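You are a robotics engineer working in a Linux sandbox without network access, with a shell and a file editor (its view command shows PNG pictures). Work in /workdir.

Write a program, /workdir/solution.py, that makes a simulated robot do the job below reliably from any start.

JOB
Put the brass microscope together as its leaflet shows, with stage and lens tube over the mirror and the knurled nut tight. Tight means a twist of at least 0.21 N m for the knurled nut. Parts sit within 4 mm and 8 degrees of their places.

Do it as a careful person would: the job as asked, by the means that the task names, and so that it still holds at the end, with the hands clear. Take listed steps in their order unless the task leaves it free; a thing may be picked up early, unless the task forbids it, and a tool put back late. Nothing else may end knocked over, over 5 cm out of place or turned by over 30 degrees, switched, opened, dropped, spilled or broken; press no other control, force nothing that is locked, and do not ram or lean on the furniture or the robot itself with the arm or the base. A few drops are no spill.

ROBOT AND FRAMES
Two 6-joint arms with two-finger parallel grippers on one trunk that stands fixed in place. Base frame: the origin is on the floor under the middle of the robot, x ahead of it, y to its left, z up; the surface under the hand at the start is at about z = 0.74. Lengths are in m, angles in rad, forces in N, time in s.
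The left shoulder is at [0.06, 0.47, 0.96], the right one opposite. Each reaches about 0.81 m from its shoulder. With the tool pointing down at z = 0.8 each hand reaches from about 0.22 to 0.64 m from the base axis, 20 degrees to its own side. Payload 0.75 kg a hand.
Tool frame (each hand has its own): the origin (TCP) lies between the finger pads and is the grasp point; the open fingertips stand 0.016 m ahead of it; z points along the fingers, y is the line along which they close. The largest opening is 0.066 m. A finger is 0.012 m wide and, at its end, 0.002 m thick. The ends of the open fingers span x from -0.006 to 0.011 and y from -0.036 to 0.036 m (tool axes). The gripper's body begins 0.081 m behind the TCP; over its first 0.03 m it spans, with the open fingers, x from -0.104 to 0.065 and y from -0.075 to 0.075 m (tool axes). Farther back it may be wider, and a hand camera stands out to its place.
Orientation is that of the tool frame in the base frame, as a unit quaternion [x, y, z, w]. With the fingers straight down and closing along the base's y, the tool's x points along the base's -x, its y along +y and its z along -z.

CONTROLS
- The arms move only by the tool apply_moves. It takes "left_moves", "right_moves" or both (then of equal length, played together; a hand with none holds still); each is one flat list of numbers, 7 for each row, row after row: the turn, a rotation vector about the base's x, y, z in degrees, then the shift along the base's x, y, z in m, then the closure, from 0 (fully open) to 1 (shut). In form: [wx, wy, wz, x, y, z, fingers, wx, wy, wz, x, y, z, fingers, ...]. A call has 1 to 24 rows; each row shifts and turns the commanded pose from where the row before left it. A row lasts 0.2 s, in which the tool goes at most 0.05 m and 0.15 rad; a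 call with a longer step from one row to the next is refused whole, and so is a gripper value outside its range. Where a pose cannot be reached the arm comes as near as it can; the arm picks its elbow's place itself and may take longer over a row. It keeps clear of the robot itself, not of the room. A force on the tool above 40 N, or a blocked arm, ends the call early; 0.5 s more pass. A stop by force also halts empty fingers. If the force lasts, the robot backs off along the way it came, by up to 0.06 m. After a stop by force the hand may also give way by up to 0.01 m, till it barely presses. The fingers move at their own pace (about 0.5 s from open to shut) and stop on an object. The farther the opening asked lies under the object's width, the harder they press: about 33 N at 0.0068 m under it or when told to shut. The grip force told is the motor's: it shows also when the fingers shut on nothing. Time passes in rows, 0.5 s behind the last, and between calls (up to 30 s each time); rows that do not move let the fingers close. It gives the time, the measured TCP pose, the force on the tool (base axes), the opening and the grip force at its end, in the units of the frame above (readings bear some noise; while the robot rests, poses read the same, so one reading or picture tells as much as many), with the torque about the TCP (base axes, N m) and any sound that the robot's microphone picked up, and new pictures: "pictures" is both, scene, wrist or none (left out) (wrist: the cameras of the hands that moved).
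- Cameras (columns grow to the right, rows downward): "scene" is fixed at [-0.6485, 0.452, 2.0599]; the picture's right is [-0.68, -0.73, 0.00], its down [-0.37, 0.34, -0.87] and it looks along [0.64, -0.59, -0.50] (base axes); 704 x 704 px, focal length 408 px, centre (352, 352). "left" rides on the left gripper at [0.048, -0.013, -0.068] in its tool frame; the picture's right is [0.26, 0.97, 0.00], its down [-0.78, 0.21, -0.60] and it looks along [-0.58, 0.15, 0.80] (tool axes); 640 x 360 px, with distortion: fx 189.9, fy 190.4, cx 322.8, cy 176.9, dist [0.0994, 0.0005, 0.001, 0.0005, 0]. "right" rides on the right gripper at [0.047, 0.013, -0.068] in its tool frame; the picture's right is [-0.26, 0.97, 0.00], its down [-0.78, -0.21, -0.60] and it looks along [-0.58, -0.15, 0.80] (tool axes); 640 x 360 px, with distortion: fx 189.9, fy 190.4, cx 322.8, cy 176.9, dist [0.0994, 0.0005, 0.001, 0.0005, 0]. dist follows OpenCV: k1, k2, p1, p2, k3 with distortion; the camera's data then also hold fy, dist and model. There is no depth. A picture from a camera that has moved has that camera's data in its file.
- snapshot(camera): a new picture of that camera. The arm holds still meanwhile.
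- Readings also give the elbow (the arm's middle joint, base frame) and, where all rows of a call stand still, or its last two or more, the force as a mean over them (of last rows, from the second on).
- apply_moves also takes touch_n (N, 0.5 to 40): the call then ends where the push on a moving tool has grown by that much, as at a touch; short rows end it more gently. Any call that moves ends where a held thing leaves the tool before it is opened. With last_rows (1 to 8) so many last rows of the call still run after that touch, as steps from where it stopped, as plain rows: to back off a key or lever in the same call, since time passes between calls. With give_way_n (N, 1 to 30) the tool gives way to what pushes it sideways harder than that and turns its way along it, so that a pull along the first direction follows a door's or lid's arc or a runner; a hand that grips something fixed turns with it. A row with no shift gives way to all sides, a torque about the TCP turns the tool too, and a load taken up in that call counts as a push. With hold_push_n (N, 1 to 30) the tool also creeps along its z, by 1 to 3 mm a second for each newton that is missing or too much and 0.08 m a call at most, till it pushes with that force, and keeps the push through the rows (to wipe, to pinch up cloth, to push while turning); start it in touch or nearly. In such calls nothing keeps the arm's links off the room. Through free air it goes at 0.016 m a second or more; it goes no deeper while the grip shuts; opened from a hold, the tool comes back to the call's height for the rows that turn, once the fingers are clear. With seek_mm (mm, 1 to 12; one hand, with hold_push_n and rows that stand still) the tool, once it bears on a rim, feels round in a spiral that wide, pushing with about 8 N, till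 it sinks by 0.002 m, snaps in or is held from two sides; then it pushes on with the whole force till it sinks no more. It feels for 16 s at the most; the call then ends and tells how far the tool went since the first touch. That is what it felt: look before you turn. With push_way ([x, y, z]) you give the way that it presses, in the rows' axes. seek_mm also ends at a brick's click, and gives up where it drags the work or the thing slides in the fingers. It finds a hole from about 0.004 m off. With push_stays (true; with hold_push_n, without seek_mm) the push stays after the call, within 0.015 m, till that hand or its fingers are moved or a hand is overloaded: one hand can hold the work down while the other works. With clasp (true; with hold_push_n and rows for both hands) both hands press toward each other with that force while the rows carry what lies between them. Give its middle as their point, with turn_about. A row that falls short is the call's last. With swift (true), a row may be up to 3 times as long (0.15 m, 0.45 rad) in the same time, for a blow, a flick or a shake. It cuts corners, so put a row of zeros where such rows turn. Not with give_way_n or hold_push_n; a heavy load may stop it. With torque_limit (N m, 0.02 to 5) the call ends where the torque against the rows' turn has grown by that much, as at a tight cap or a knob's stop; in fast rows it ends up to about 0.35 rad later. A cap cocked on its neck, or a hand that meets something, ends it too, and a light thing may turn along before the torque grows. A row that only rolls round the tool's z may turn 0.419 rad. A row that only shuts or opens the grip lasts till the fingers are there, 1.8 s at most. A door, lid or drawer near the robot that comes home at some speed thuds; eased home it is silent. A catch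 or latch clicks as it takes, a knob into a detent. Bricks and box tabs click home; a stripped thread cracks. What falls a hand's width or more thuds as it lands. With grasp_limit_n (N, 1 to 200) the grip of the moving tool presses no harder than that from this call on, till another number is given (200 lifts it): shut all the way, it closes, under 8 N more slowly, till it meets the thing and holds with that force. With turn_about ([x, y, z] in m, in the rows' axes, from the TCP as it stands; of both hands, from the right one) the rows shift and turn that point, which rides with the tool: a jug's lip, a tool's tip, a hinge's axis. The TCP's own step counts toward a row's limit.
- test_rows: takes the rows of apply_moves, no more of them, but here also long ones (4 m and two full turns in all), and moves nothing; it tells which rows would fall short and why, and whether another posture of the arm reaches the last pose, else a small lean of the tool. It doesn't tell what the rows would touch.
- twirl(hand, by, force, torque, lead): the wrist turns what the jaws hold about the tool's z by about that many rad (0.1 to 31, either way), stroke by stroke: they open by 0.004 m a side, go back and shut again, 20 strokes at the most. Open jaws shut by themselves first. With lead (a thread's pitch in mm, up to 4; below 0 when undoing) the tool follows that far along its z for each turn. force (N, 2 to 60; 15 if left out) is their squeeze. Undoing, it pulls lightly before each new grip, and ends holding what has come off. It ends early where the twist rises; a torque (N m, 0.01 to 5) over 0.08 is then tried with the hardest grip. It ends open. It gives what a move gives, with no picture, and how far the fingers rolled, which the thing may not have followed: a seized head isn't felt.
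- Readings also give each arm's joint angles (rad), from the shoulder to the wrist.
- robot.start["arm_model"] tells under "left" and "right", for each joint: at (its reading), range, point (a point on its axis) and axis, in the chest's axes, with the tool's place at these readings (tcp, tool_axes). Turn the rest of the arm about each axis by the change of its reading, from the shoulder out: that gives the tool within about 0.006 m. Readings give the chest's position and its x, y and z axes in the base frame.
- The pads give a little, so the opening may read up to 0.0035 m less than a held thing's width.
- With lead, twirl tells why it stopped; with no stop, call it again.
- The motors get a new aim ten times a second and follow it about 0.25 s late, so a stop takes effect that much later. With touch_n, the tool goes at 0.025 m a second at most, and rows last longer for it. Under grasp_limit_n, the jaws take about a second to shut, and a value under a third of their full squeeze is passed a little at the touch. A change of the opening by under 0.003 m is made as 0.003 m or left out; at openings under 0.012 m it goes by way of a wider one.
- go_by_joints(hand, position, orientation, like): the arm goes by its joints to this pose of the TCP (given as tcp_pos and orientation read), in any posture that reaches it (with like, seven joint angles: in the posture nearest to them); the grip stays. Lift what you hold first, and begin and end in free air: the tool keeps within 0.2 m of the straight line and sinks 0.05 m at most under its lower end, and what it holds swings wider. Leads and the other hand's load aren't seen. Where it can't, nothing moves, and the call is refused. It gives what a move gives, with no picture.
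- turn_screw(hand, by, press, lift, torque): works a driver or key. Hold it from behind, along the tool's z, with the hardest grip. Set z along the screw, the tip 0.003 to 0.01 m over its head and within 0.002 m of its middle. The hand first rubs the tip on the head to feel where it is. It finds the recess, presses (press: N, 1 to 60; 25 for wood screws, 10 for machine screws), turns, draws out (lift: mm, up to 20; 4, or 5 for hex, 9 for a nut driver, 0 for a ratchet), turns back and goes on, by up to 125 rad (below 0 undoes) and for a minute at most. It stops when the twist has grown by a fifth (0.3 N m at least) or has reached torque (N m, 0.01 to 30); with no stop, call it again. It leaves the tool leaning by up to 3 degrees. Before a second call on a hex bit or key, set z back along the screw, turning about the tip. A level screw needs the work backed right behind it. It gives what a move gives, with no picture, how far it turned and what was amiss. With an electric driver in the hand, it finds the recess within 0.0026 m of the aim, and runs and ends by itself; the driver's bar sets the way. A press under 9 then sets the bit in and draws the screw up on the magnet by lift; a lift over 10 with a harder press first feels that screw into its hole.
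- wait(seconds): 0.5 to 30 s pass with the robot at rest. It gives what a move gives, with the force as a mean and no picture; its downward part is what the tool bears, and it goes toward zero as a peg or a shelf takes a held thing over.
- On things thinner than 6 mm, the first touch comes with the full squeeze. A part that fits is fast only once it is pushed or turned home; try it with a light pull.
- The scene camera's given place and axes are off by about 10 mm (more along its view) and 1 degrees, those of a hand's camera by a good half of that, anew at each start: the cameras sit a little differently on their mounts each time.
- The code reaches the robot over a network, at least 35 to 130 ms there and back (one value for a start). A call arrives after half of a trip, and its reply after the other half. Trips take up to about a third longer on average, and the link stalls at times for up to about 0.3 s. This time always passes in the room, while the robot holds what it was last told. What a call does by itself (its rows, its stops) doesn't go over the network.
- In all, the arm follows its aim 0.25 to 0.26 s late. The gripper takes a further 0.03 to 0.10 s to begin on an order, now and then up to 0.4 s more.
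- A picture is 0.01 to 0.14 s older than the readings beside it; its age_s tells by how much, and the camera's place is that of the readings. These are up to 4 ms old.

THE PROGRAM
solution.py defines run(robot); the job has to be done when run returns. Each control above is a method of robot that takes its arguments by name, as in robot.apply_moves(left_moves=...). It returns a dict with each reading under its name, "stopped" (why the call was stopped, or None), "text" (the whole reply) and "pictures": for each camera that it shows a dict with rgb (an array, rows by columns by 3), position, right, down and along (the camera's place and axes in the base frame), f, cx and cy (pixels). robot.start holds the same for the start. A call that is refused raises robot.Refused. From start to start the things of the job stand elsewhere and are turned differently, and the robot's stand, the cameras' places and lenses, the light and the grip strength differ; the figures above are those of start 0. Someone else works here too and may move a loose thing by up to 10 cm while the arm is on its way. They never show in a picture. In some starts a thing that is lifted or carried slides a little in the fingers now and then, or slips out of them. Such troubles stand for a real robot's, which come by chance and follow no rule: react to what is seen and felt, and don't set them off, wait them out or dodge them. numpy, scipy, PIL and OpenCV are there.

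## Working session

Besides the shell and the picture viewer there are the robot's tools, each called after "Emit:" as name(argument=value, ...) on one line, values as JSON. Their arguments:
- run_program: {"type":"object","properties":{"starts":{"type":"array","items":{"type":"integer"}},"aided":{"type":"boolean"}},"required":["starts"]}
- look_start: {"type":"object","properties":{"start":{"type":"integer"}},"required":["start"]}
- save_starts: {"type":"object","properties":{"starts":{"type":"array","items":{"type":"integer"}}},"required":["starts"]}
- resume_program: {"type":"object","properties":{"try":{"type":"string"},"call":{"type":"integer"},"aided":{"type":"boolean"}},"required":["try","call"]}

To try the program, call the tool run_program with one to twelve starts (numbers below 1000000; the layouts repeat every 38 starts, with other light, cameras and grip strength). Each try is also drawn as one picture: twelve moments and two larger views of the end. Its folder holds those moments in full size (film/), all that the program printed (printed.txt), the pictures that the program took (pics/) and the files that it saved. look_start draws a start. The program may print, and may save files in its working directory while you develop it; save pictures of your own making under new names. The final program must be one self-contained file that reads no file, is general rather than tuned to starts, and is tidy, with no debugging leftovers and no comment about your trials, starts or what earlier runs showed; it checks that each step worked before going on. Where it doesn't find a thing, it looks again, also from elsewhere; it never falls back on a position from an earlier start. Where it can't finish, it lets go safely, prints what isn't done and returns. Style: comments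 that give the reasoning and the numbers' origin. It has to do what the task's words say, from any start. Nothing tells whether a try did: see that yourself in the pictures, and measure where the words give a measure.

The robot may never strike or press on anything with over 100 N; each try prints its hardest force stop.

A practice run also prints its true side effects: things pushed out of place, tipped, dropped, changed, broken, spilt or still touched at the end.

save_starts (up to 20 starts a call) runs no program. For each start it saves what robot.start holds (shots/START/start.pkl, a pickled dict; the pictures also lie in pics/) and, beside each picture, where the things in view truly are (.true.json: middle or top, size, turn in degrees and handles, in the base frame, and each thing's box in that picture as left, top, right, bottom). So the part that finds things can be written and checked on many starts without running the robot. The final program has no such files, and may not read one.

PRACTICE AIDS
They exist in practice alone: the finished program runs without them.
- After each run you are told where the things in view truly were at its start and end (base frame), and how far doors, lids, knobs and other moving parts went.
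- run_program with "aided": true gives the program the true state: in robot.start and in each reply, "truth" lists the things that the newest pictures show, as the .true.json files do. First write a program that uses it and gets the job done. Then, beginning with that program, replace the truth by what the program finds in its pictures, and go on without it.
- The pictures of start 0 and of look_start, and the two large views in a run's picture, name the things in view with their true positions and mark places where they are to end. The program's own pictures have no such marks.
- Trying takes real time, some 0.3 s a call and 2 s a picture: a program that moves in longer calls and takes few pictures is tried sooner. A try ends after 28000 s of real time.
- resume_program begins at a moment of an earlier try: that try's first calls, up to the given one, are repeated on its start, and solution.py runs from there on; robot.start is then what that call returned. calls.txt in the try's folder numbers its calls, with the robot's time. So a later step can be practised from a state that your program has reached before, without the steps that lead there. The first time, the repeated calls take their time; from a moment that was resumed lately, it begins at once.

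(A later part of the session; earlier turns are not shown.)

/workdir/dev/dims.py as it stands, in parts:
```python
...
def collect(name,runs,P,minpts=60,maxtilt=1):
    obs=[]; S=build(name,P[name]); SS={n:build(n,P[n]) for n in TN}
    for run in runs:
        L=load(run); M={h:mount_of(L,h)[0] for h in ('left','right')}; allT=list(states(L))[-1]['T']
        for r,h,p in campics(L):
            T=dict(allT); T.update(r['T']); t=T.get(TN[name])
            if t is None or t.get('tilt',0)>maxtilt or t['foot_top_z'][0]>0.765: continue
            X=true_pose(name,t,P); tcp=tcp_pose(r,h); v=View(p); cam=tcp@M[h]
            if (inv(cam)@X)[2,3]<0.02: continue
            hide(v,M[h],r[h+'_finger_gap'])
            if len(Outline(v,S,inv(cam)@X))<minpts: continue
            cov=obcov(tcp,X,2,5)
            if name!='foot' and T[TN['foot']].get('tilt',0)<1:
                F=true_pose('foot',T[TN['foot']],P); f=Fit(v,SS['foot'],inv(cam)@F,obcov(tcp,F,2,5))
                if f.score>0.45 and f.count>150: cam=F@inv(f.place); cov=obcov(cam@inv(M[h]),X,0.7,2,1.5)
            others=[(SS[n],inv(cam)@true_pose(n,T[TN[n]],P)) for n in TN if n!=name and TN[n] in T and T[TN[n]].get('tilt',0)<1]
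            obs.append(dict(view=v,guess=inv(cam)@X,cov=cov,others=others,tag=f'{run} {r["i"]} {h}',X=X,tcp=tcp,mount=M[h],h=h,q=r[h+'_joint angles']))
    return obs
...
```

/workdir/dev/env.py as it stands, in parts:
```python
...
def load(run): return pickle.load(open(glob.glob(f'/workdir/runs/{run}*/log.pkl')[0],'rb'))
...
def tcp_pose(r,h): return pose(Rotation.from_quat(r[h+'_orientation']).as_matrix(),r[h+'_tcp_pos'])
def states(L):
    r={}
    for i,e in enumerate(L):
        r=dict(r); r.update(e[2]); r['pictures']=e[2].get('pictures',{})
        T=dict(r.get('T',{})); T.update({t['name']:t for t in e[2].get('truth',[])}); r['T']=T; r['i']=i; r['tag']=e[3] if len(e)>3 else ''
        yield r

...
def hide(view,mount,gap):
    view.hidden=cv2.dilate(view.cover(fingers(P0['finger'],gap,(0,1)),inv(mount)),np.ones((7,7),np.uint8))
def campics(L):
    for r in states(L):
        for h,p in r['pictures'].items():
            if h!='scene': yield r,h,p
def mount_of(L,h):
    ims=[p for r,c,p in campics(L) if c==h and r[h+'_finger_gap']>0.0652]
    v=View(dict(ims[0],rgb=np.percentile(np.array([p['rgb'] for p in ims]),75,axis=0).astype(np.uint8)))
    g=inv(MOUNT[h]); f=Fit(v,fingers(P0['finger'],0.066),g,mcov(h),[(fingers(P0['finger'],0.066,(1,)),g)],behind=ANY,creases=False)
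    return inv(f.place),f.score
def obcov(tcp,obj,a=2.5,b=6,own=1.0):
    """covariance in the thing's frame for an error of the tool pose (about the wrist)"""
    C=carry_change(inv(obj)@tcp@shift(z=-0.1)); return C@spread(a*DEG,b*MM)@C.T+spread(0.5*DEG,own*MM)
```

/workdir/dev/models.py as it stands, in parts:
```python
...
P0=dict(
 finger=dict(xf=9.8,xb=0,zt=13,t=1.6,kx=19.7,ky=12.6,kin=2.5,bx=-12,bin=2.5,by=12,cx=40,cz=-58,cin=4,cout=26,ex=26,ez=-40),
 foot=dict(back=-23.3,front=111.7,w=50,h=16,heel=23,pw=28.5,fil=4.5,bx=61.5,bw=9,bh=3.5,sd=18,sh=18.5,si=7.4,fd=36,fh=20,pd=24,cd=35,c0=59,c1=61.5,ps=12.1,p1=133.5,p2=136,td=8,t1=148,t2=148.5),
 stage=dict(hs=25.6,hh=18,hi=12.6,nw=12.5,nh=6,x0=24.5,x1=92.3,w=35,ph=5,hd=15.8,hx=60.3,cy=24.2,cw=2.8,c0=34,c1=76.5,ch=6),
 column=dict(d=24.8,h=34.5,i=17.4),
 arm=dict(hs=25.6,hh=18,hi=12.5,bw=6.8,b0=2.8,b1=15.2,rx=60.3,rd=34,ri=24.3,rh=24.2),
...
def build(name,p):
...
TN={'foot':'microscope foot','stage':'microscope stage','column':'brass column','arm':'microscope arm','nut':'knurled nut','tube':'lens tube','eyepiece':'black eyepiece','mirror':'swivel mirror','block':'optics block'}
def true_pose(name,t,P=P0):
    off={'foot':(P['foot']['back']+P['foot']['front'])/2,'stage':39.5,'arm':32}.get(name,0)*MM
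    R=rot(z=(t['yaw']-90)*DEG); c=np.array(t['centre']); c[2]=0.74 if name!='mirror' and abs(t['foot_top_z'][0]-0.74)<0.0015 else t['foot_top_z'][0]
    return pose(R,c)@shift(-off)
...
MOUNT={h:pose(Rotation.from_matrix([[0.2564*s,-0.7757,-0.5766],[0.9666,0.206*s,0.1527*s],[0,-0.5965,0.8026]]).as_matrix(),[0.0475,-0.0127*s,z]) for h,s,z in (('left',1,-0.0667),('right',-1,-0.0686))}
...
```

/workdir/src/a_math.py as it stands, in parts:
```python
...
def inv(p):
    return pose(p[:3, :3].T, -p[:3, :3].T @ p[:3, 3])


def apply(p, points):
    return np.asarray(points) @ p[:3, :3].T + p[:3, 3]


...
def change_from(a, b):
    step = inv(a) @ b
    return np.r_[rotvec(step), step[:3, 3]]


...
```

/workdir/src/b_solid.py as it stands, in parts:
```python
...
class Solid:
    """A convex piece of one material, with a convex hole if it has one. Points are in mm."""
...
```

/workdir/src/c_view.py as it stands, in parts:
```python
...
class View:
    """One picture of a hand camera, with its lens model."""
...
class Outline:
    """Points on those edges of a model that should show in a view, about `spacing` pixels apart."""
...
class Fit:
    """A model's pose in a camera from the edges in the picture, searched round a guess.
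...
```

```bash
cd /workdir; cat > /tmp/t.py <<'EOF'
exec(open('/workdir/dev/env.py').read())
K={}; exec(open('/workdir/dev/kin.py').read(),K)
L=load('008_start22')
last=None
for r in states(L):
    h='left'
    if r['i']>86: break
    qc=K['ik'](h,*r['cmd'][h]); q=K['q6'](r,h)
    print(r['i'],r['tag'],'%.1f'%r['time'],np.degrees(q).round(0),'e',np.degrees(q-qc).round(2),'p',(np.array(r[h+'_tcp_pos'])-r['cmd'][h][0]).round(4)*1000,r[h+'_ft_force'])
EOF
python3 /tmp/t.py
```

```text
0  0.0 [52. 20. 67.  0. 94. 52.] e [-0.02  0.1  -0.12  0.11 -0.   -0.08] p [0. 0. 0.] [-0.7, -0.8, 0.1]
1  2.0 [ 24. -17. 114.   1.  82.  24.] e [-0.33  0.54 -1.48  0.69  0.91 -0.22] p [ 2.3 -1.9  5.2] [3.8, -2.8, 2.0]
2  3.7 [ 24. -17. 115.   1.  82.  24.] e [-0.44  0.43 -1.37  0.8   0.91 -0.33] p [ 1.9 -1.8  4.9] [3.7, -2.4, 1.2]
3 view 5.9 [ 53.  13.  92. -11.  67.   4.] e [-0.78 -0.56  0.59  1.84  0.61 -1.03] p [-3.1  5.  -0.4] [-2.5, 5.7, -0.7]
4 view 8.1 [ 40.  19.  83.   1.  68. -65.] e [-0.21  0.67 -1.58  1.24  3.3  -0.43] p [-4.9  1.4  1. ] [-5.7, 3.9, -1.3]
5 view 9.3 [ 43.  21.  85.   2.  66. -58.] e [-0.54  0.41 -1.9   1.17  2.84 -1.27] p [-0.1  1.5  5.5] [0.5, 0.0, 1.9]
6 view 13.2 [57. 25. 68. -2. 80. 79.] e [-0.09 -0.58  1.04 -0.55 -0.22 -0.09] p [ 0.1  4.5 -0.9] [-3.0, 6.0, -1.4]
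7 view 14.6 [52. 35. 59. -4. 83. 53.] e [ 0.17 -0.83  1.46  0.13 -0.71  0.37] p [-3.9  1.4 -0.9] [-6.4, 6.8, -2.6]
8 view 16.6 [ 61.  25.  85. -24.  57. 112.] e [ 0.04  1.02 -0.13 -0.74  0.39 -0.14] p [ 1.   1.8 -7.5] [4.8, -6.4, -0.3]
9 view 18.4 [47. 38. 52. -0. 86. 57.] e [ 0.09 -0.98  1.91 -0.17 -1.03  0.44] p [-2.7  2.1 -0.7] [-6.3, 7.1, -2.8]
10 view 19.5 [50. 30. 69. -5. 71. 50.] e [-0.1   0.56  0.58  0.32 -0.44  0.39] p [-1.1  1.4 -9. ] [5.7, -7.7, 1.0]
11 view 22.5 [ 39.  19.  81.   2.  72. -44.] e [-0.25  1.79 -1.79  1.44  2.31 -0.49] p [-2.1 -2.3 -5.6] [2.8, -2.6, -0.7]
12 view 25.9 [58. 12. 82. -6. 75. 70.] e [-0.14  0.71  0.42 -0.09 -0.14 -0.59] p [ 0.3  0.9 -9. ] [0.7, -0.7, -1.0]
13 view 29.6 [ 42.  31.  68.   3.  80. -59.] e [-0.2   0.86 -1.43  1.23  2.7  -0.29] p [-4.6  1.   0.1] [-5.4, 3.9, -1.0]
14 view 33.6 [ 62.  24.  84. -20.  57.  89.] e [-0.02  0.7   0.29 -0.64  0.06 -0.05] p [ 1.1  2.8 -6.8] [3.7, -6.9, -0.9]
15 view 37.2 [ 40.   5. 111.   3.  43. -53.] e [-0.45  1.02 -1.73  2.42  2.87 -2.04] p [-2.1 -1.3 -0.7] [4.5, -4.1, 0.0]
16 view 38.8 [ 44.  42.  50.   0.  86. -23.] e [-0.75  0.88 -1.27  1.57  1.7  -1.04] p [-0.7  2.7 -1.9] [-7.3, 6.3, -1.5]
17 view 41.4 [ 58.   7. 111. -20.  37.  65.] e [-0.43  0.16 -0.06  0.66  0.04 -1.42] p [ 1.4  2.  -2.1] [3.6, -4.6, 0.1]
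18 view 43.5 [52. 43. 48. -5. 85. 87.] e [ 0.59 -0.65  1.24 -0.67 -0.11 -0.22] p [-4.7  0.9 -0.1] [-6.5, 8.0, -1.4]
19 view 47.7 [ 34.  14.  84.  14.  75. -56.] e [-0.39  2.01 -2.26  1.28  2.85 -0.26] p [-0.4 -1.9 -3.4] [5.9, -5.3, 0.8]
20 view 49.7 [ 50.  -4. 116.  -8.  46.   3.] e [-1.39  0.35 -0.81  2.78  1.04 -3.37] p [2.2 2.5 0.1] [4.4, -4.1, 0.0]
21 view 51.5 [ 44.  -1. 112.  -1.  50. -41.] e [-0.61 -0.16 -0.43  2.16  2.05 -2.05] p [-4.7  1.9  1.8] [-3.3, 2.6, -1.6]
22 view 53.4 [44. 14. 92.  7. 68. -4.] e [-0.8  -0.55  0.52  1.31  0.82 -1.24] p [-2.5  5.1  1.4] [-4.1, 5.3, -0.9]
23 view 55.8 [ 44.   5. 102.  -3.  57. -53.] e [-0.84  1.52 -2.2   1.97  3.05 -1.28] p [ 1.   0.6 -1.5] [4.2, -3.6, 1.0]
24 view 58.3 [46. 11. 94.  3. 61.  5.] e [-0.9  -0.42  0.35  1.39  0.88 -1.54] p [-1.8  5.2  0.4] [-2.5, 3.0, -1.3]
25 small 59.0 [46. 11. 94.  3. 61.  5.] e [-0.7  -0.55  0.7   1.38  0.54 -1.31] p [-3.3  4.3 -0.1] [-3.7, 3.3, -0.7]
26 small 59.8 [46. 12. 93.  3. 61.  5.] e [-0.49 -0.41  0.37  1.44  0.54 -1.09] p [-3.4  2.1  0.3] [-4.2, 4.9, -1.4]
27 small 60.6 [46. 12. 93.  3. 61.  5.] e [-0.29 -0.26  0.45  1.38  0.43 -0.87] p [-4.6  1.1 -0.1] [-4.3, 5.0, -1.7]
28 small 61.3 [46. 12. 92.  3. 61.  5.] e [-0.27 -0.4   0.58  1.44  0.43 -0.94] p [-4.7  2.   0.1] [-4.4, 3.5, -1.2]
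29 small 62.1 [45. 12. 92.  3. 61.  4.] e [-0.3  -0.48  0.49  1.38  0.49 -0.95] p [-4.9  1.5  0.3] [-4.7, 3.7, -1.8]
30 small 62.8 [45. 13. 92.  3. 61.  4.] e [-0.16 -0.45  0.63  1.44  0.37 -0.91] p [-5.5  1.5 -0.2] [-5.4, 3.3, -1.3]
31 small 63.6 [45. 13. 92.  3. 61.  4.] e [-0.36 -0.2   0.26  1.5   0.49 -1.12] p [-3.3  1.5 -0.1] [-3.0, 2.7, -1.0]
32 small 64.4 [45. 13. 92.  3. 61.  4.] e [-0.55  0.06 -0.11  1.55  0.6  -1.34] p [-1.3  1.5  0. ] [0.2, 0.7, 0.2]
33 small 65.1 [45. 13. 92.  3. 61.  4.] e [-0.75  0.31 -0.36  1.61  0.55 -1.56] p [ 0.9  1.4 -0.6] [2.6, -3.0, 1.8]
34 small 65.9 [45. 13. 92.  3. 61.  4.] e [-0.95  0.57 -0.43  1.67  0.66 -1.72] p [ 2.   2.  -2.1] [4.6, -3.4, 0.1]
35 small 66.6 [45. 13. 92.  3. 61.  5.] e [-0.98  0.76 -0.5   1.61  0.54 -1.6 ] p [ 2.1  1.5 -3.5] [5.6, -3.7, 0.3]
36 small 67.4 [46. 12. 93.  3. 61.  5.] e [-0.9   0.67 -0.34  1.56  0.59 -1.65] p [ 1.5  1.8 -4.2] [5.1, -4.7, 0.6]
37 small 68.2 [46. 12. 93.  3. 61.  5.] e [-0.71  0.76 -0.43  1.5   0.69 -1.32] p [ 0.7  0.7 -4. ] [3.9, -4.4, 1.7]
38 small 68.9 [46. 12. 94.  3. 61.  5.] e [-0.51  0.8  -0.46  1.44  0.68 -1.1 ] p [-0.6 -0.4 -3.8] [4.5, -5.3, 1.5]
39 small 69.7 [46. 12. 94.  3. 61.  5.] e [-0.32  0.78 -0.54  1.38  0.78 -0.88] p [-1.3 -1.  -3.6] [4.3, -4.9, 0.7]
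40 small 70.4 [46. 11. 94.  3. 60.  5.] e [-0.18  0.75 -0.39  1.43  0.6  -0.94] p [-2.4 -1.8 -3.8] [3.2, -4.7, 0.8]
41 small 71.2 [46. 11. 95.  3. 60.  4.] e [-0.09  0.72 -0.46  1.37  0.7  -0.83] p [-2.6 -2.4 -2.7] [4.0, -5.1, 0.0]
42 small 71.9 [45. 11. 95.  3. 60.  4.] e [-0.18  0.64 -0.54  1.43  0.68 -1.01] p [-2.2 -1.7 -3.2] [4.2, -4.5, 1.4]
43 small 72.7 [45. 11. 95.  3. 60.  4.] e [-0.38  0.38 -0.06  1.49  0.58 -1.23] p [-2.2  0.4 -3.2] [3.7, -2.8, -0.1]
44 small 73.5 [45. 11. 95.  3. 60.  4.] e [-0.58  0.12  0.3   1.55  0.48 -1.46] p [-2.1  2.3 -3.1] [0.9, -0.7, -0.7]
45 small 74.2 [45. 11. 95.  3. 60.  4.] e [-0.77 -0.14  0.55  1.61  0.38 -1.68] p [-1.9  4.  -2.7] [-3.0, 3.5, -1.8]
46 small 75.0 [45. 11. 95.  3. 60.  4.] e [-0.97 -0.4   0.63  1.67  0.4  -1.79] p [-1.1  5.2 -1.1] [-3.0, 4.1, -2.1]
47 small 75.7 [45. 11. 94.  3. 60.  4.] e [-0.99 -0.32  0.37  1.61  0.47 -1.72] p [-0.3  4.7  0.1] [-3.2, 4.1, -0.6]
48 small 76.5 [46. 11. 94.  3. 60.  5.] e [-0.96 -0.42  0.58  1.56  0.36 -1.65] p [-1.2  4.8 -0.3] [-3.9, 5.1, -1.7]
49 small 77.3 [46. 11. 94.  3. 61.  5.] e [-0.9  -0.21  0.6   1.56  0.23 -1.54] p [-1.5  4.6 -1.9] [-3.0, 4.6, -2.8]
50 small 78.0 [46. 11. 93.  3. 61.  5.] e [-0.9  -0.11  0.58  1.57  0.34 -1.55] p [-1.6  4.7 -2.5] [-2.2, 2.6, -2.1]
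51 small 78.8 [46. 11. 93.  3. 61.  5.] e [-0.9  -0.02  0.44  1.57  0.38 -1.56] p [-1.1  4.  -2.4] [-2.8, 3.1, -2.3]
52 small 79.5 [46. 11. 93.  3. 62.  5.] e [-0.9   0.07  0.31  1.57  0.43 -1.57] p [-1.   3.9 -2.8] [-1.8, 2.2, -2.9]
53 small 80.3 [46. 11. 93.  3. 62.  5.] e [-0.9   0.16  0.58  1.58  0.07 -1.58] p [-1.   3.9 -4.7] [0.3, 1.2, -1.6]
54 small 81.0 [46. 11. 92.  3. 63.  5.] e [-0.9   0.25  0.73  1.58  0.34 -1.47] p [-1.9  4.6 -6. ] [-2.1, 1.7, -1.4]
55 small 81.8 [46. 11. 92.  3. 62.  5.] e [-0.9   0.16  0.4   1.58  0.58 -1.46] p [-1.6  4.3 -3.6] [-1.6, 2.6, -1.3]
56 small 82.5 [46. 11. 92.  3. 62.  5.] e [-0.78  0.07  0.13  1.57  0.54 -1.45] p [-0.7  3.4 -1.1] [-1.1, 0.7, 0.2]
57 small 83.3 [46. 11. 92.  3. 62.  5.] e [-0.78 -0.02 -0.13  1.57  0.61 -1.45] p [0.2 2.5 1. ] [1.2, -1.0, 1.2]
58 small 84.0 [46. 11. 92.  3. 61.  5.] e [-0.78 -0.11 -0.4   1.57  0.74 -1.44] p [0.7 2.  3.1] [1.4, -1.4, 0.8]
59 small 84.8 [46. 11. 93.  3. 61.  5.] e [-0.78 -0.21 -0.48  1.56  0.69 -1.43] p [0.9 1.8 4.2] [1.2, -1.3, 1.2]
60 small 85.6 [46. 11. 93.  3. 61.  5.] e [-0.78 -0.3  -0.46  1.56  0.65 -1.42] p [0.8 1.8 4.9] [1.6, -0.3, 1.1]
61 small 86.3 [46. 12. 92.  1. 62.  6.] e [-0.98 -0.25  0.23  1.46  0.71 -1.53] p [-0.5  4.9  0.3] [-3.5, 4.5, -0.8]
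62 small 87.1 [47. 12. 92.  0. 63.  6.] e [-1.05 -0.49  0.75  1.78  0.18 -1.56] p [-1.3  5.   0. ] [-3.6, 4.1, -1.0]
63 small 87.8 [47. 13. 91. -1. 65.  7.] e [-0.89 -0.47  0.53  1.58  0.39 -1.42] p [-1.1  5.   0.4] [-3.4, 5.1, -1.7]
64 small 88.6 [48. 14. 89. -2. 67.  8.] e [-0.95 -0.53  0.44  1.51  0.53 -1.56] p [-1.1  5.2  0.6] [-2.6, 5.0, -1.3]
65 small 89.4 [48. 14. 89. -1. 65.  8.] e [-0.38  0.33 -0.56  1.18  0.79 -0.79] p [-0.5  0.1 -0.2] [2.5, -3.7, 1.5]
66 small 90.1 [48. 14. 91. -0. 64.  8.] e [-0.02  0.94 -0.57  0.97  0.75 -0.47] p [-2.2 -1.6 -4.2] [3.5, -5.7, 1.1]
67 small 90.9 [47. 13. 92.  1. 62.  7.] e [-0.06  0.84 -0.57  1.06  0.82 -0.49] p [-2.5 -1.5 -4.1] [3.7, -5.5, 0.8]
68 small 91.6 [47. 13. 93.  3. 61.  6.] e [-0.15  0.9  -0.74  1.39  0.99 -0.73] p [-2.2 -1.8 -3.9] [4.0, -6.4, 0.5]
69 small 92.4 [46. 13. 93.  4. 62.  5.] e [-0.27  0.3   0.27  1.15  0.33 -0.7 ] p [-3.3  0.8 -4.3] [-0.7, 0.4, -1.2]
70 small 93.2 [46. 13. 92.  5. 63.  4.] e [-0.05 -0.32  0.59  1.08  0.34 -0.62] p [-5.   1.1 -1. ] [-3.8, 2.7, -1.3]
71 small 93.9 [45. 13. 91.  6. 65.  3.] e [-0.07 -0.38  0.52  0.94  0.51 -0.67] p [-4.8  1.4  0.2] [-5.9, 3.7, -1.6]
72 small 94.7 [45. 14. 90.  7. 67.  3.] e [-0.1  -0.41  0.51  0.96  0.62 -0.71] p [-5.   1.9  0.8] [-5.4, 3.0, -2.4]
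73 small 95.4 [45. 14. 90.  7. 65.  3.] e [-0.65  0.25 -0.51  1.74  0.92 -1.35] p [-0.8  0.1  1.3] [2.1, -2.3, 1.6]
74 small 96.2 [45. 14. 91.  5. 64.  3.] e [-0.86  0.77 -0.5   1.65  0.86 -1.66] p [ 1.2  1.8 -3.7] [5.2, -4.6, 0.5]
75 small 97.0 [45. 13. 92.  4. 62.  4.] e [-0.96  0.7  -0.42  1.66  0.79 -1.73] p [ 1.1  2.3 -3.5] [5.0, -3.5, 1.1]
76 small 97.8 [46. 12. 93.  3. 61.  5.] e [-0.9   0.79 -0.63  1.79  0.99 -1.76] p [ 1.4  1.9 -3.2] [4.9, -3.9, 0.3]
77 small 98.6 [46. 12. 93.  3. 61.  6.] e [-1.09  0.68 -0.53  1.89  0.79 -1.81] p [ 1.7  1.9 -3.2] [3.9, -3.6, 0.3]
78 small 99.4 [46. 12. 93.  1. 61.  9.] e [-0.65  0.69 -0.37  1.19  0.63 -1.12] p [ 1.3  1.8 -4. ] [3.4, -1.8, -0.1]
79 small 100.2 [46. 12. 93.  1. 61. 10.] e [-0.84  0.69 -0.36  1.75  0.63 -2.09] p [ 1.1  1.7 -3.9] [3.7, -2.8, -0.9]
80 small 100.9 [47. 12. 93.  1. 60. 12.] e [-0.91  0.62 -0.24  1.57  0.38 -1.91] p [ 1.6  2.2 -3.7] [2.4, -3.4, -1.2]
81 small 101.7 [47. 12. 93.  1. 61. 11.] e [-0.72  0.63 -0.25  1.46  0.51 -0.71] p [ 0.6  1.7 -3.6] [1.5, -2.7, -1.1]
82 small 102.5 [47. 12. 93.  2. 61.  9.] e [-0.53  0.52 -0.25  1.59  0.52 -1.  ] p [-1.1  0.6 -3.4] [2.1, -0.7, -1.0]
83 small 103.2 [47. 12. 93.  2. 61.  7.] e [-0.34  0.51 -0.13  1.26  0.51 -0.95] p [-1.6  0.2 -3.3] [1.5, -3.0, -0.8]
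84 small 104.0 [46. 12. 93.  3. 61.  5.] e [-0.38  0.5  -0.11  1.67  0.59 -1.13] p [-2.8 -0.8 -3.3] [2.6, -3.7, 0.3]
85 home 105.9 [ 24. -18. 115.   1.  82.  23.] e [-0.44 -0.15 -0.57  0.97  0.39 -1.3 ] p [-0.  -1.3  3.5] [3.4, -2.4, 1.2]
86 home 107.3 [ 24. -18. 116.   1.  82.  23.] e [-0.44 -0.38 -0.45  0.97  0.39 -1.3 ] p [-0.8 -1.   4. ] [3.1, -2.4, 1.4]
```

```bash
cd /workdir; cat > /tmp/t.py <<'EOF'
exec(open('/workdir/dev/env.py').read())
out=[]
S=build('foot',P0['foot'])
for run in sys.argv[1:]:
    L=load(run); M={h:mount_of(L,h) for h in ('left','right')}; print(run,[(change_from(MOUNT[h],M[h][0])*[57.3,57.3,57.3,1e3,1e3,1e3],M[h][1]) for h in M])
    allT=list(states(L))[-1]['T']
    # the whole table as one rigid model
    X=true_pose('foot',allT[TN['foot']]); W=[]
    for n in TN:
        if n in('mirror','block'): continue
        rel=inv(X)@true_pose(n,allT[TN[n]])
        for s in build(n,P0[n]): W.append(Solid(s.stuff,apply(rel,s.hull.points)*1000,None if s.hole is None else apply(rel,s.hole.points)*1000))
    for r,h,p in campics(L):
        tcp=tcp_pose(r,h); v=View(p); hide(v,M[h][0],r[h+'_finger_gap'])
        g=inv(tcp@M[h][0])@X
        if len(Outline(v,S,g))<150: continue
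        f=Fit(v,S,g,obcov(tcp,X)); 
        f2=Fit(v,W,f.place,obcov(tcp,X,1,2))
        e=change_from(tcp,X@inv(f.place)@inv(M[h][0])); e2=change_from(tcp,X@inv(f2.place)@inv(M[h][0]))
        u=np.array([57.3,57.3,57.3,1e3,1e3,1e3])
        if run==sys.argv[1]: print(r['i'],h[0],r['tag'],f.count,'%.2f %.2f'%(f.score,f2.score),(e2*u).round(1),((e-e2)*u).round(1),(np.sqrt(np.diag(np.linalg.inv(f.information+1e-3*np.eye(6))))*u).round(2))
        out.append(dict(run=run,h=h,i=r['i'],tag=r['tag'],tcp=tcp,q=np.delete(r[h+'_joint angles'],2),mount=M[h][0],X=X,place=f2.place,info=f2.information,score=f2.score,place1=f.place,info1=f.information,cmd=r['cmd'][h]))
pickle.dump(out,open('/tmp/kin_%s.pkl'%sys.argv[1],'wb'))
EOF
export OMP_NUM_THREADS=1 OPENBLAS_NUM_THREADS=1; python3 /tmp/t.py 008_start13 008_start8 >/dev/null & time python3 /tmp/t.py 008_start22; wait
```

```text
008_start22 [(array([ 1.41,  0.75, -1.19, -5.09, -1.22, -3.67]), np.float64(0.6527515151644263)), (array([ 0.19,  0.84, -0.07, -2.33,  2.97, -7.28]), np.float64(0.7152515347797818))]
0 r  217 0.72 0.71 [-1.6 -3.3  1.8  1.8 10.3  4.2] [ 0.   0.5 -0.3 -1.8 -3.7 -5.5] [0.75 0.78 0.4  1.05 1.45 2.17]
0 l  351 0.73 0.74 [  1.4  -2.    2.1   6.5  -5.4 -10.3] [-0.1  1.  -0.1 -3.8 -0.4 -6.3] [0.26 0.53 0.33 0.7  0.4  1.53]
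3 l view 433 0.71 0.68 [ -0.4  -3.5   2.1   0.2  -5.6 -10.7] [ 0.9  0.6  0.3 -0.2  4.  -6.5] [0.28 0.49 0.27 0.52 0.4  0.92]
4 l view 510 0.72 0.67 [ -1.8  -2.5   1.8  -1.5   4.8 -11.6] [-0.7 -0.3  0.1  2.5 -3.1 -1.1] [0.28 0.26 0.27 0.25 0.43 0.87]
5 l view 541 0.76 0.73 [ -2.   -3.    2.1  -0.6   1.8 -11.9] [-0.6 -0.5 -0.   1.6 -2.   0.8] [0.27 0.31 0.23 0.25 0.34 0.68]
6 l view 389 0.70 0.69 [  1.2  -1.3   2.   11.3  -5.6 -10.4] [ 0.1  0.9 -0.1 -3.4 -0.5 -4.4] [0.27 0.54 0.32 0.63 0.43 1.25]
7 l view 498 0.70 0.72 [  1.3  -2.3   2.1   8.   -5.9 -10.6] [ 0.   0.6 -0.1 -1.9 -0.1 -2.2] [0.23 0.47 0.24 0.38 0.33 0.86]
8 l view 501 0.60 0.59 [  1.   -0.1   1.8  12.7  -2.9 -12.6] [ 0.3  0.5  0.1 -0.9  0.6 -2. ] [0.28 0.5  0.26 0.48 0.36 0.71]
9 l view 544 0.74 0.71 [ 1.3 -2.   2.2  7.7 -4.4 -9.8] [ 0.2  1.  -0.  -4.   0.5 -1.9] [0.2  0.36 0.22 0.25 0.3  0.97]
10 l view 569 0.66 0.69 [  1.1  -2.4   2.1   7.2  -5.9 -11.2] [ 0.2  1.  -0.1 -3.2  0.7 -2.5] [0.2  0.44 0.21 0.3  0.28 0.76]
11 l view 474 0.69 0.66 [-1.4 -3.2  1.9 -1.1  2.1 -9.7] [-0.4 -0.1  0.1  1.8 -1.3 -1.8] [0.32 0.31 0.3  0.28 0.52 1.  ]
12 l view 364 0.72 0.72 [  0.9  -1.5   1.9   8.9  -8.1 -13. ] [ 0.3  0.9 -0.  -3.4  1.3 -5.5] [0.27 0.61 0.33 0.82 0.41 1.39]
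13 l view 606 0.67 0.66 [-2.3 -3.2  2.3 -0.   1.  -9.6] [-0.3 -0.1 -0.4  0.1 -1.1 -0. ] [0.23 0.23 0.23 0.21 0.31 0.75]
14 l view 455 0.62 0.72 [  1.3  -0.9   1.8  11.2  -5.8 -12.3] [-0.   0.1 -0.1  0.6 -0.9 -2.6] [0.28 0.51 0.28 0.6  0.39 0.7 ]
15 l view 453 0.78 0.67 [ -1.6  -2.5   1.7  -3.2   3.7 -12.2] [-0.5 -0.6  0.3  4.3 -2.1 -1.5] [0.37 0.4  0.32 0.41 0.55 0.68]
16 l view 644 0.63 0.66 [ -1.3  -2.9   2.2  -1.   -2.7 -10.2] [ 0.8  0.3 -0.1 -1.   2.3 -2. ] [0.17 0.26 0.19 0.19 0.26 0.78]
17 l view 454 0.67 0.66 [  1.3  -2.    1.8   6.9  -8.4 -12.5] [ 0.4  1.   0.2 -1.5  1.5 -7.4] [0.3  0.48 0.27 0.73 0.37 0.69]
18 l view 534 0.66 0.63 [  1.2  -0.6   2.1  10.1  -2.9 -10.3] [ 0.2  0.8  0.  -2.2  0.1 -2.7] [0.27 0.38 0.24 0.27 0.35 0.82]
19 l view 463 0.74 0.72 [ -2.4  -3.1   2.4   1.3   0.4 -11.1] [ 0.  -0.1 -0.3  0.3 -0.1 -0.3] [0.33 0.29 0.28 0.3  0.52 1.  ]
20 l view 392 0.70 0.71 [ -0.7  -3.1   1.9  -2.   -6.9 -11.8] [ 0.8 -0.2 -0.1  3.6  3.2 -4.9] [0.35 0.51 0.35 0.79 0.59 0.87]
21 l view 398 0.76 0.69 [ -1.4  -3.    1.7  -3.1   1.7 -12.4] [-0.3 -0.5  0.3  4.3 -1.6 -1.9] [0.44 0.53 0.36 0.65 0.68 0.93]
22 l view 437 0.74 0.70 [-0.6 -3.5  2.   0.7 -4.6 -9.2] [ 0.8  1.1  0.2 -0.9  2.6 -7.6] [0.29 0.47 0.29 0.48 0.42 0.91]
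23 l view 449 0.76 0.69 [ -1.5  -2.7   1.6  -3.6   4.4 -12.8] [-0.3 -0.2  0.2  2.3 -1.9 -2.4] [0.34 0.38 0.29 0.4  0.51 0.88]
24 l view 455 0.71 0.67 [ -0.3  -3.4   2.    0.9  -4.8 -10.3] [ 0.5  1.2 -0.  -2.8  1.8 -7.4] [0.26 0.46 0.26 0.45 0.38 0.87]
26 l small 462 0.71 0.69 [ -0.2  -3.4   2.1   1.3  -4.4 -10.5] [ 0.5  1.1 -0.  -2.9  1.5 -6.8] [0.26 0.47 0.26 0.44 0.37 0.88]
28 l small 470 0.70 0.68 [ -0.2  -3.4   2.1   1.   -4.9 -10.5] [ 0.6  1.   0.1 -2.4  1.9 -6.1] [0.27 0.48 0.26 0.44 0.37 0.9 ]
30 l small 472 0.70 0.68 [ -0.1  -3.4   2.1   1.1  -4.2 -10.2] [ 0.4  1.3 -0.1 -3.7  1.2 -6.7] [0.26 0.45 0.25 0.41 0.36 0.87]
32 l small 477 0.72 0.68 [ -0.3  -3.4   2.    1.   -5.1 -10.3] [ 0.4  0.8 -0.1 -1.6  1.5 -5.3] [0.26 0.45 0.25 0.41 0.36 0.87]
34 l small 470 0.69 0.67 [ -0.2  -3.4   2.1   1.1  -4.6 -10.4] [ 0.4  1.  -0.  -2.2  1.3 -5.8] [0.26 0.46 0.25 0.42 0.36 0.88]
36 l small 458 0.71 0.68 [ -0.1  -3.4   2.1   1.3  -4.4 -10.3] [ 0.4  1.4 -0.1 -4.   1.2 -7.4] [0.26 0.48 0.26 0.44 0.36 0.9 ]
38 l small 464 0.72 0.68 [ -0.2  -3.4   2.1   1.   -4.4 -10.3] [ 0.4  1.  -0.  -1.9  1.1 -6.8] [0.27 0.45 0.26 0.44 0.37 0.87]
40 l small 454 0.72 0.68 [ -0.2  -3.3   2.    0.8  -4.4 -10.2] [ 0.4  1.2 -0.  -2.6  1.1 -7.9] [0.27 0.47 0.27 0.46 0.38 0.89]
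42 l small 450 0.73 0.68 [ -0.2  -3.4   2.1   0.8  -4.6 -10.6] [ 0.6  1.3  0.1 -2.9  2.  -8.2] [0.28 0.48 0.26 0.45 0.39 0.9 ]
44 l small 450 0.73 0.69 [ -0.2  -3.4   2.1   0.8  -4.5 -10.4] [ 0.4  0.8  0.1 -0.8  1.6 -6.5] [0.28 0.49 0.26 0.45 0.39 0.89]
46 l small 454 0.73 0.68 [ -0.2  -3.3   2.1   1.1  -4.8 -10.4] [ 0.5  1.3  0.1 -3.1  1.9 -7.7] [0.28 0.47 0.27 0.45 0.38 0.9 ]
48 l small 457 0.71 0.68 [ -0.1  -3.4   2.    0.9  -4.4 -10.3] [ 0.4  1.3 -0.  -3.3  1.4 -7.3] [0.27 0.47 0.26 0.45 0.37 0.9 ]
50 l small 466 0.72 0.69 [ -0.2  -3.4   2.    1.   -4.8 -10.2] [ 0.6  1.5 -0.1 -4.2  2.  -7.6] [0.27 0.46 0.27 0.44 0.38 0.91]
52 l small 462 0.72 0.69 [ -0.2  -3.4   2.1   1.1  -4.7 -10.4] [ 0.3  0.9 -0.1 -2.   0.9 -6.1] [0.26 0.46 0.26 0.45 0.37 0.9 ]
54 l small 453 0.72 0.69 [ -0.3  -3.5   2.1   1.   -4.7 -10.2] [ 0.5  1.2  0.  -2.9  1.6 -6.9] [0.26 0.48 0.27 0.45 0.38 0.94]
56 l small 460 0.69 0.68 [ -0.2  -3.5   2.    1.1  -4.4 -10.2] [ 0.4  1.  -0.  -2.5  1.1 -6.7] [0.27 0.49 0.26 0.46 0.38 0.94]
58 l small 462 0.70 0.68 [ -0.2  -3.4   2.1   1.1  -4.6 -10.4] [ 0.5  1.   0.  -2.5  1.7 -6.6] [0.26 0.45 0.26 0.43 0.37 0.9 ]
60 l small 460 0.71 0.68 [ -0.2  -3.3   2.1   0.8  -4.6 -10.3] [ 0.5  1.2 -0.  -3.1  1.7 -7.4] [0.26 0.47 0.25 0.44 0.37 0.91]
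62 l small 449 0.75 0.69 [ -0.1  -3.3   2.    1.   -4.6 -10.3] [ 0.5  1.   0.1 -1.8  1.7 -6.7] [0.27 0.49 0.26 0.45 0.38 0.92]
64 l small 451 0.67 0.68 [ -0.2  -3.5   2.    1.3  -5.5 -10.5] [ 0.4  0.7  0.1 -0.7  1.6 -5.4] [0.27 0.47 0.28 0.47 0.39 0.92]
66 l small 454 0.71 0.68 [ -0.1  -3.4   2.2   1.2  -5.  -10.4] [ 0.5  1.1  0.1 -2.6  1.9 -6.6] [0.25 0.47 0.27 0.45 0.36 0.9 ]
68 l small 466 0.71 0.69 [ -0.2  -3.4   2.1   1.   -4.6 -10.3] [ 0.5  1.  -0.  -2.1  1.4 -6.1] [0.26 0.49 0.26 0.45 0.36 0.88]
70 l small 449 0.72 0.68 [-0.3 -3.4  2.2  1.2 -4.7 -9.9] [ 0.4  0.8 -0.1 -1.5  1.1 -5.8] [0.26 0.46 0.27 0.47 0.38 0.91]
72 l small 450 0.73 0.68 [-0.3 -3.4  2.1  1.4 -4.6 -9.4] [ 0.3  0.3  0.1  0.9  1.  -4.6] [0.27 0.46 0.27 0.46 0.39 0.94]
74 l small 458 0.70 0.69 [-0.2 -3.3  2.1  1.1 -4.7 -9.8] [ 0.3  0.9 -0.1 -1.8  0.6 -5.9] [0.26 0.47 0.27 0.45 0.37 0.9 ]
76 l small 467 0.71 0.68 [ -0.1  -3.4   2.2   1.   -4.6 -10.3] [ 0.5  1.2 -0.  -2.8  1.6 -7.4] [0.25 0.46 0.26 0.43 0.36 0.89]
78 l small 464 0.71 0.67 [ -0.   -3.3   2.1   1.3  -5.2 -10.6] [ 0.6  1.2  0.1 -3.1  2.  -6.7] [0.26 0.48 0.26 0.44 0.36 0.88]
80 l small 461 0.72 0.68 [  0.1  -3.3   2.1   1.5  -4.6 -10.5] [ 0.3  1.2  0.  -3.1  1.  -6.3] [0.26 0.48 0.26 0.45 0.37 0.86]
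82 l small 463 0.70 0.68 [ -0.1  -3.4   2.1   1.2  -5.3 -10.4] [ 0.4  1.1  0.  -2.8  1.3 -6.1] [0.26 0.49 0.27 0.46 0.37 0.9 ]
84 l small 457 0.70 0.68 [ -0.2  -3.4   2.1   1.   -4.6 -10.2] [ 0.5  1.  -0.  -2.1  1.7 -6.5] [0.26 0.48 0.26 0.46 0.37 0.89]
90 r view 543 0.66 0.70 [-2.6 -2.6  1.4  6.4 10.7  2.1] [ 0.2  0.8  0.1 -2.1  1.1 -3. ] [0.21 0.48 0.23 0.38 0.31 0.81]
91 r view 560 0.65 0.64 [ 0.8 -4.2  1.5 -5.3 10.9  4.1] [-0.3  1.4  0.3 -4.1 -0.4 -4.3] [0.24 0.45 0.22 0.3  0.3  0.73]
92 r view 558 0.64 0.64 [-3.3 -0.9  1.2 12.1  9.7  0.2] [ 0.4  0.3  0.   0.1  1.4 -3.2] [0.22 0.46 0.23 0.42 0.29 0.58]
93 r view 546 0.64 0.68 [-2.6 -3.   1.2  3.3 15.  -1. ] [-1.2  0.4  0.3 -0.4 -3.6 -3.8] [0.26 0.44 0.22 0.49 0.32 0.56]
94 r view 468 0.69 0.68 [ 0.8 -4.1  1.6 -5.2 10.8  5. ] [-0.4  1.2  0.1 -4.1 -1.  -4.5] [0.28 0.45 0.26 0.41 0.37 0.99]
95 r view 529 0.38 0.59 [ 3.6 -1.8  1.2 -9.4 -0.1  2.9] [-1.9 -0.6 -0.4  1.5 -0.6 -2.4] [0.36 0.27 0.31 0.33 0.57 0.75]
96 r view 467 0.66 0.70 [-2.5 -2.9  1.2  4.9 13.2  1.8] [-1.8  0.9  0.2 -2.  -5.2 -6.3] [0.27 0.52 0.27 0.52 0.38 0.79]
97 r view 544 0.66 0.68 [ 0.3 -4.2  1.4 -3.4 11.6  4.2] [-0.3  0.9  0.1 -2.2 -0.6 -2.7] [0.25 0.5  0.23 0.34 0.31 0.71]
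98 r view 375 0.64 0.66 [ 1.4 -4.3  1.5 -7.8  9.2  5.7] [-1.6  0.4  0.   0.8 -5.1 -6.5] [0.33 0.57 0.34 0.49 0.54 1.11]
99 r view 535 0.67 0.66 [ 0.5 -4.4  1.3 -5.6 12.1  2.8] [-0.1  0.6  0.1 -1.2  0.  -2.8] [0.26 0.47 0.23 0.39 0.31 0.64]
100 r view 352 0.69 0.72 [ 0.8 -4.5  1.3 -6.4 11.9  3.3] [-0.9 -0.6  0.2  3.5 -2.4 -3. ] [0.37 0.53 0.25 0.69 0.38 0.79]
101 r view 432 0.44 0.60 [  1.9  -3.2   1.2 -13.3   5.7   0.5] [-2.6  0.1 -0.6  2.4 -3.6 -2.9] [0.44 0.5  0.43 0.59 0.72 0.79]
102 r view 471 0.66 0.72 [-0.6 -3.9  1.2 -1.3 12.3  4.7] [ 0.1  0.8  0.3 -2.2  1.5 -3.7] [0.26 0.52 0.26 0.44 0.38 0.82]
103 r view 391 0.63 0.71 [-2.1 -3.5  0.9  1.1 12.8  2.4] [-1.4  0.6  0.4  0.2 -6.1 -6.9] [0.38 0.55 0.34 0.82 0.6  0.9 ]
104 r view 463 0.65 0.67 [-0.6 -3.8  1.2 -2.3  8.7  5.5] [-0.8  0.9  0.4 -2.8 -3.3 -4.4] [0.35 0.48 0.29 0.41 0.5  0.88]
105 r view 493 0.64 0.67 [-0.7 -3.7  1.  -0.8  8.4  5.4] [-0.5  0.8  0.6 -2.1 -1.1 -3.6] [0.31 0.49 0.28 0.41 0.42 0.7 ]
106 r view 423 0.63 0.61 [  1.4  -3.7   1.1 -13.2   9.    1.3] [-0.2  0.2 -0.4  1.3 -0.9 -3.1] [0.4  0.48 0.37 0.64 0.65 0.7 ]
107 r view 467 0.61 0.67 [-1.9 -3.6  0.9 -1.2 17.3 -1. ] [-0.7  0.5  0.3 -0.3 -1.1 -5.7] [0.3  0.44 0.25 0.72 0.37 0.62]
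108 r view 425 0.58 0.64 [ 4.5 -2.2  0.8 -5.4  5.1  9.4] [ 0.7 -0.6  0.1  4.7  3.2 -2.2] [0.41 0.3  0.41 0.33 0.84 0.78]
109 r view 417 0.62 0.71 [-3.  -2.   1.1  6.8 15.5 -0.5] [-2.1  0.6  0.6 -0.3 -7.9 -8.1] [0.33 0.52 0.31 0.9  0.42 0.82]
110 r view 392 0.65 0.71 [-2.1 -3.3  1.4  2.4 16.5 -0.3] [-0.6  0.6  0.2 -0.3 -1.8 -8.1] [0.4  0.59 0.32 1.   0.47 1.06]
111 r view 428 0.60 0.63 [  2.3  -3.5   1.1 -12.    6.6   3.4] [-1.1  0.3  0.   0.4 -4.4 -3.7] [0.38 0.45 0.36 0.49 0.59 0.74]
113 r small 400 0.61 0.63 [  2.5  -3.6   1.  -11.6   7.    3.6] [-0.4  0.3 -0.1  0.7 -1.6 -2.9] [0.43 0.48 0.35 0.56 0.64 0.82]
115 r small 429 0.59 0.63 [  2.4  -3.4   1.1 -11.9   6.    2.6] [-2.  -0.1 -0.2  2.9 -8.2 -6.4] [0.4  0.46 0.37 0.47 0.61 0.77]
117 r small 432 0.66 0.64 [  2.3  -3.    1.3 -13.5   5.8   1.2] [-0.4  0.4 -0.5 -0.1 -2.2 -2.8] [0.38 0.42 0.34 0.49 0.6  0.78]
119 r small 434 0.65 0.64 [  2.3  -2.9   1.3 -13.5   6.    1.4] [-0.4  0.3 -0.5  0.4 -2.1 -2.4] [0.38 0.44 0.34 0.48 0.58 0.77]
121 r small 426 0.59 0.62 [  2.1  -3.3   1.  -11.1   4.6  -0.1] [-1.9  0.2 -0.   0.4 -7.9 -4.8] [0.37 0.44 0.36 0.47 0.62 0.79]
123 r small 434 0.60 0.62 [  2.2  -3.2   1.2 -12.7   5.8   2.1] [-2.  -0.2  0.2  2.8 -7.9 -4.9] [0.38 0.45 0.37 0.49 0.63 0.78]
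125 r small 408 0.44 0.62 [  2.1  -3.3   1.2 -13.    5.4   1.8] [-3.1  0.5 -0.9  1.3 -6.3 -4.6] [0.41 0.5  0.42 0.57 0.68 0.85]
127 r small 430 0.59 0.63 [  2.   -3.6   0.9 -11.    4.8   1.9] [-1.4  0.   0.2  1.  -5.3 -4.1] [0.41 0.49 0.36 0.53 0.62 0.79]
129 r small 409 0.62 0.63 [  2.2  -3.6   0.8 -10.7   5.8   1. ] [-0.5  0.9 -0.  -2.6 -1.5 -3.8] [0.4  0.47 0.35 0.53 0.62 0.8 ]
131 r small 414 0.59 0.63 [  1.9  -3.5   0.8 -11.2   4.6   1.3] [-1.3  0.2  0.5 -0.1 -4.7 -4.7] [0.42 0.48 0.35 0.54 0.64 0.83]
133 r small 398 0.65 0.64 [  2.3  -3.5   1.  -12.    6.4   2.7] [-0.6  0.7 -0.2 -0.9 -2.2 -4.2] [0.44 0.51 0.35 0.61 0.64 0.82]
135 r small 392 0.63 0.63 [  2.4  -3.4   1.2 -12.7   6.8   2.1] [-0.6  0.7 -0.3 -0.7 -2.3 -3.6] [0.39 0.46 0.35 0.53 0.6  0.76]
137 r small 379 0.41 0.64 [  2.3  -3.5   1.1 -12.4   6.2   2.9] [-2.6  0.2 -0.4  1.8 -3.7 -3. ] [0.5  0.57 0.43 0.74 0.82 1.01]
139 r small 399 0.63 0.64 [  2.4  -3.3   1.3 -12.3   6.3   2.7] [-0.6  0.5 -0.5  0.1 -2.8 -4. ] [0.42 0.48 0.36 0.57 0.62 0.8 ]
141 r small 398 0.64 0.63 [  2.5  -3.4   1.1 -12.4   7.2   2.7] [-0.5  0.7 -0.2 -0.9 -1.9 -3.4] [0.41 0.48 0.35 0.56 0.63 0.8 ]
143 r small 388 0.43 0.64 [  2.1  -3.1   1.3 -12.6   5.6   2.6] [-2.7  0.2 -0.6  1.8 -4.8 -3.4] [0.46 0.54 0.42 0.65 0.74 0.95]
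145 r small 413 0.66 0.64 [  2.3  -3.2   1.4 -13.7   6.8   1.3] [-0.6  0.7 -0.3 -0.8 -2.2 -4.2] [0.39 0.44 0.34 0.5  0.6  0.78]
147 r small 417 0.65 0.63 [  2.4  -3.3   1.2 -12.7   6.8   2.1] [-0.6  0.4 -0.4  0.2 -2.3 -3.6] [0.37 0.44 0.34 0.49 0.57 0.73]
149 r small 398 0.67 0.64 [  2.3  -3.2   1.  -12.3   6.    1.8] [-0.6  0.6 -0.3 -0.4 -2.2 -3.9] [0.4  0.46 0.35 0.55 0.62 0.76]
151 r small 401 0.63 0.63 [  2.3  -3.4   0.9 -10.1   6.3   0.7] [-0.4  0.6 -0.1 -1.8 -1.5 -1.7] [0.43 0.49 0.35 0.65 0.69 0.81]
153 r small 423 0.62 0.61 [  2.4  -3.    1.2 -13.5   6.5   1.1] [-0.6  0.6 -0.4 -0.4 -2.4 -3.8] [0.38 0.44 0.35 0.53 0.62 0.75]
155 r small 425 0.59 0.64 [  2.4  -3.7   1.  -11.6   6.6   3.7] [-1.1  0.2  0.   1.3 -4.3 -4.1] [0.41 0.47 0.37 0.51 0.63 0.79]
157 r small 378 0.65 0.66 [  2.6  -3.4   1.2 -11.5   6.7   3. ] [-0.8  0.7 -0.5 -0.5 -3.2 -4.7] [0.43 0.46 0.35 0.55 0.65 0.82]
159 r small 375 0.65 0.64 [  2.7  -2.7   1.6 -13.1   6.6   2.8] [-0.8  0.8 -0.5 -0.6 -3.3 -5. ] [0.36 0.43 0.35 0.47 0.58 0.76]
161 r small 416 0.66 0.64 [  2.7  -3.2   1.2 -12.    6.9   3.1] [-0.7  0.6 -0.2 -0.4 -2.6 -3.4] [0.39 0.43 0.34 0.48 0.61 0.78]
163 r small 426 0.59 0.64 [  2.4  -3.7   1.  -11.1   6.3   3.7] [-2.  -0.7 -0.2  5.5 -8.  -5.7] [0.41 0.45 0.36 0.48 0.62 0.8 ]
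165 r small 378 0.65 0.63 [  2.7  -3.2   1.3 -13.5   5.5   1.9] [-0.5  0.4 -0.4  0.2 -2.2 -3. ] [0.46 0.54 0.37 0.67 0.7  0.86]
167 r small 358 0.64 0.64 [  2.8  -3.3   0.8 -11.9   4.9   3.1] [-0.8  0.6 -0.1 -0.9 -2.6 -4.5] [0.48 0.59 0.38 0.64 0.7  0.85]
169 r small 383 0.65 0.63 [  2.7  -2.9   1.2 -13.7   6.1   1.3] [-0.7  0.5 -0.5 -0.  -3.  -3.6] [0.43 0.5  0.37 0.57 0.66 0.81]
171 r small 432 0.58 0.63 [  2.   -3.5   1.3 -12.2   4.9   3.7] [-2.   0.1 -0.1  1.4 -8.3 -4.5] [0.38 0.47 0.38 0.47 0.63 0.79]
real	0m17.379s
user	0m16.417s
sys	0m0.814s
```

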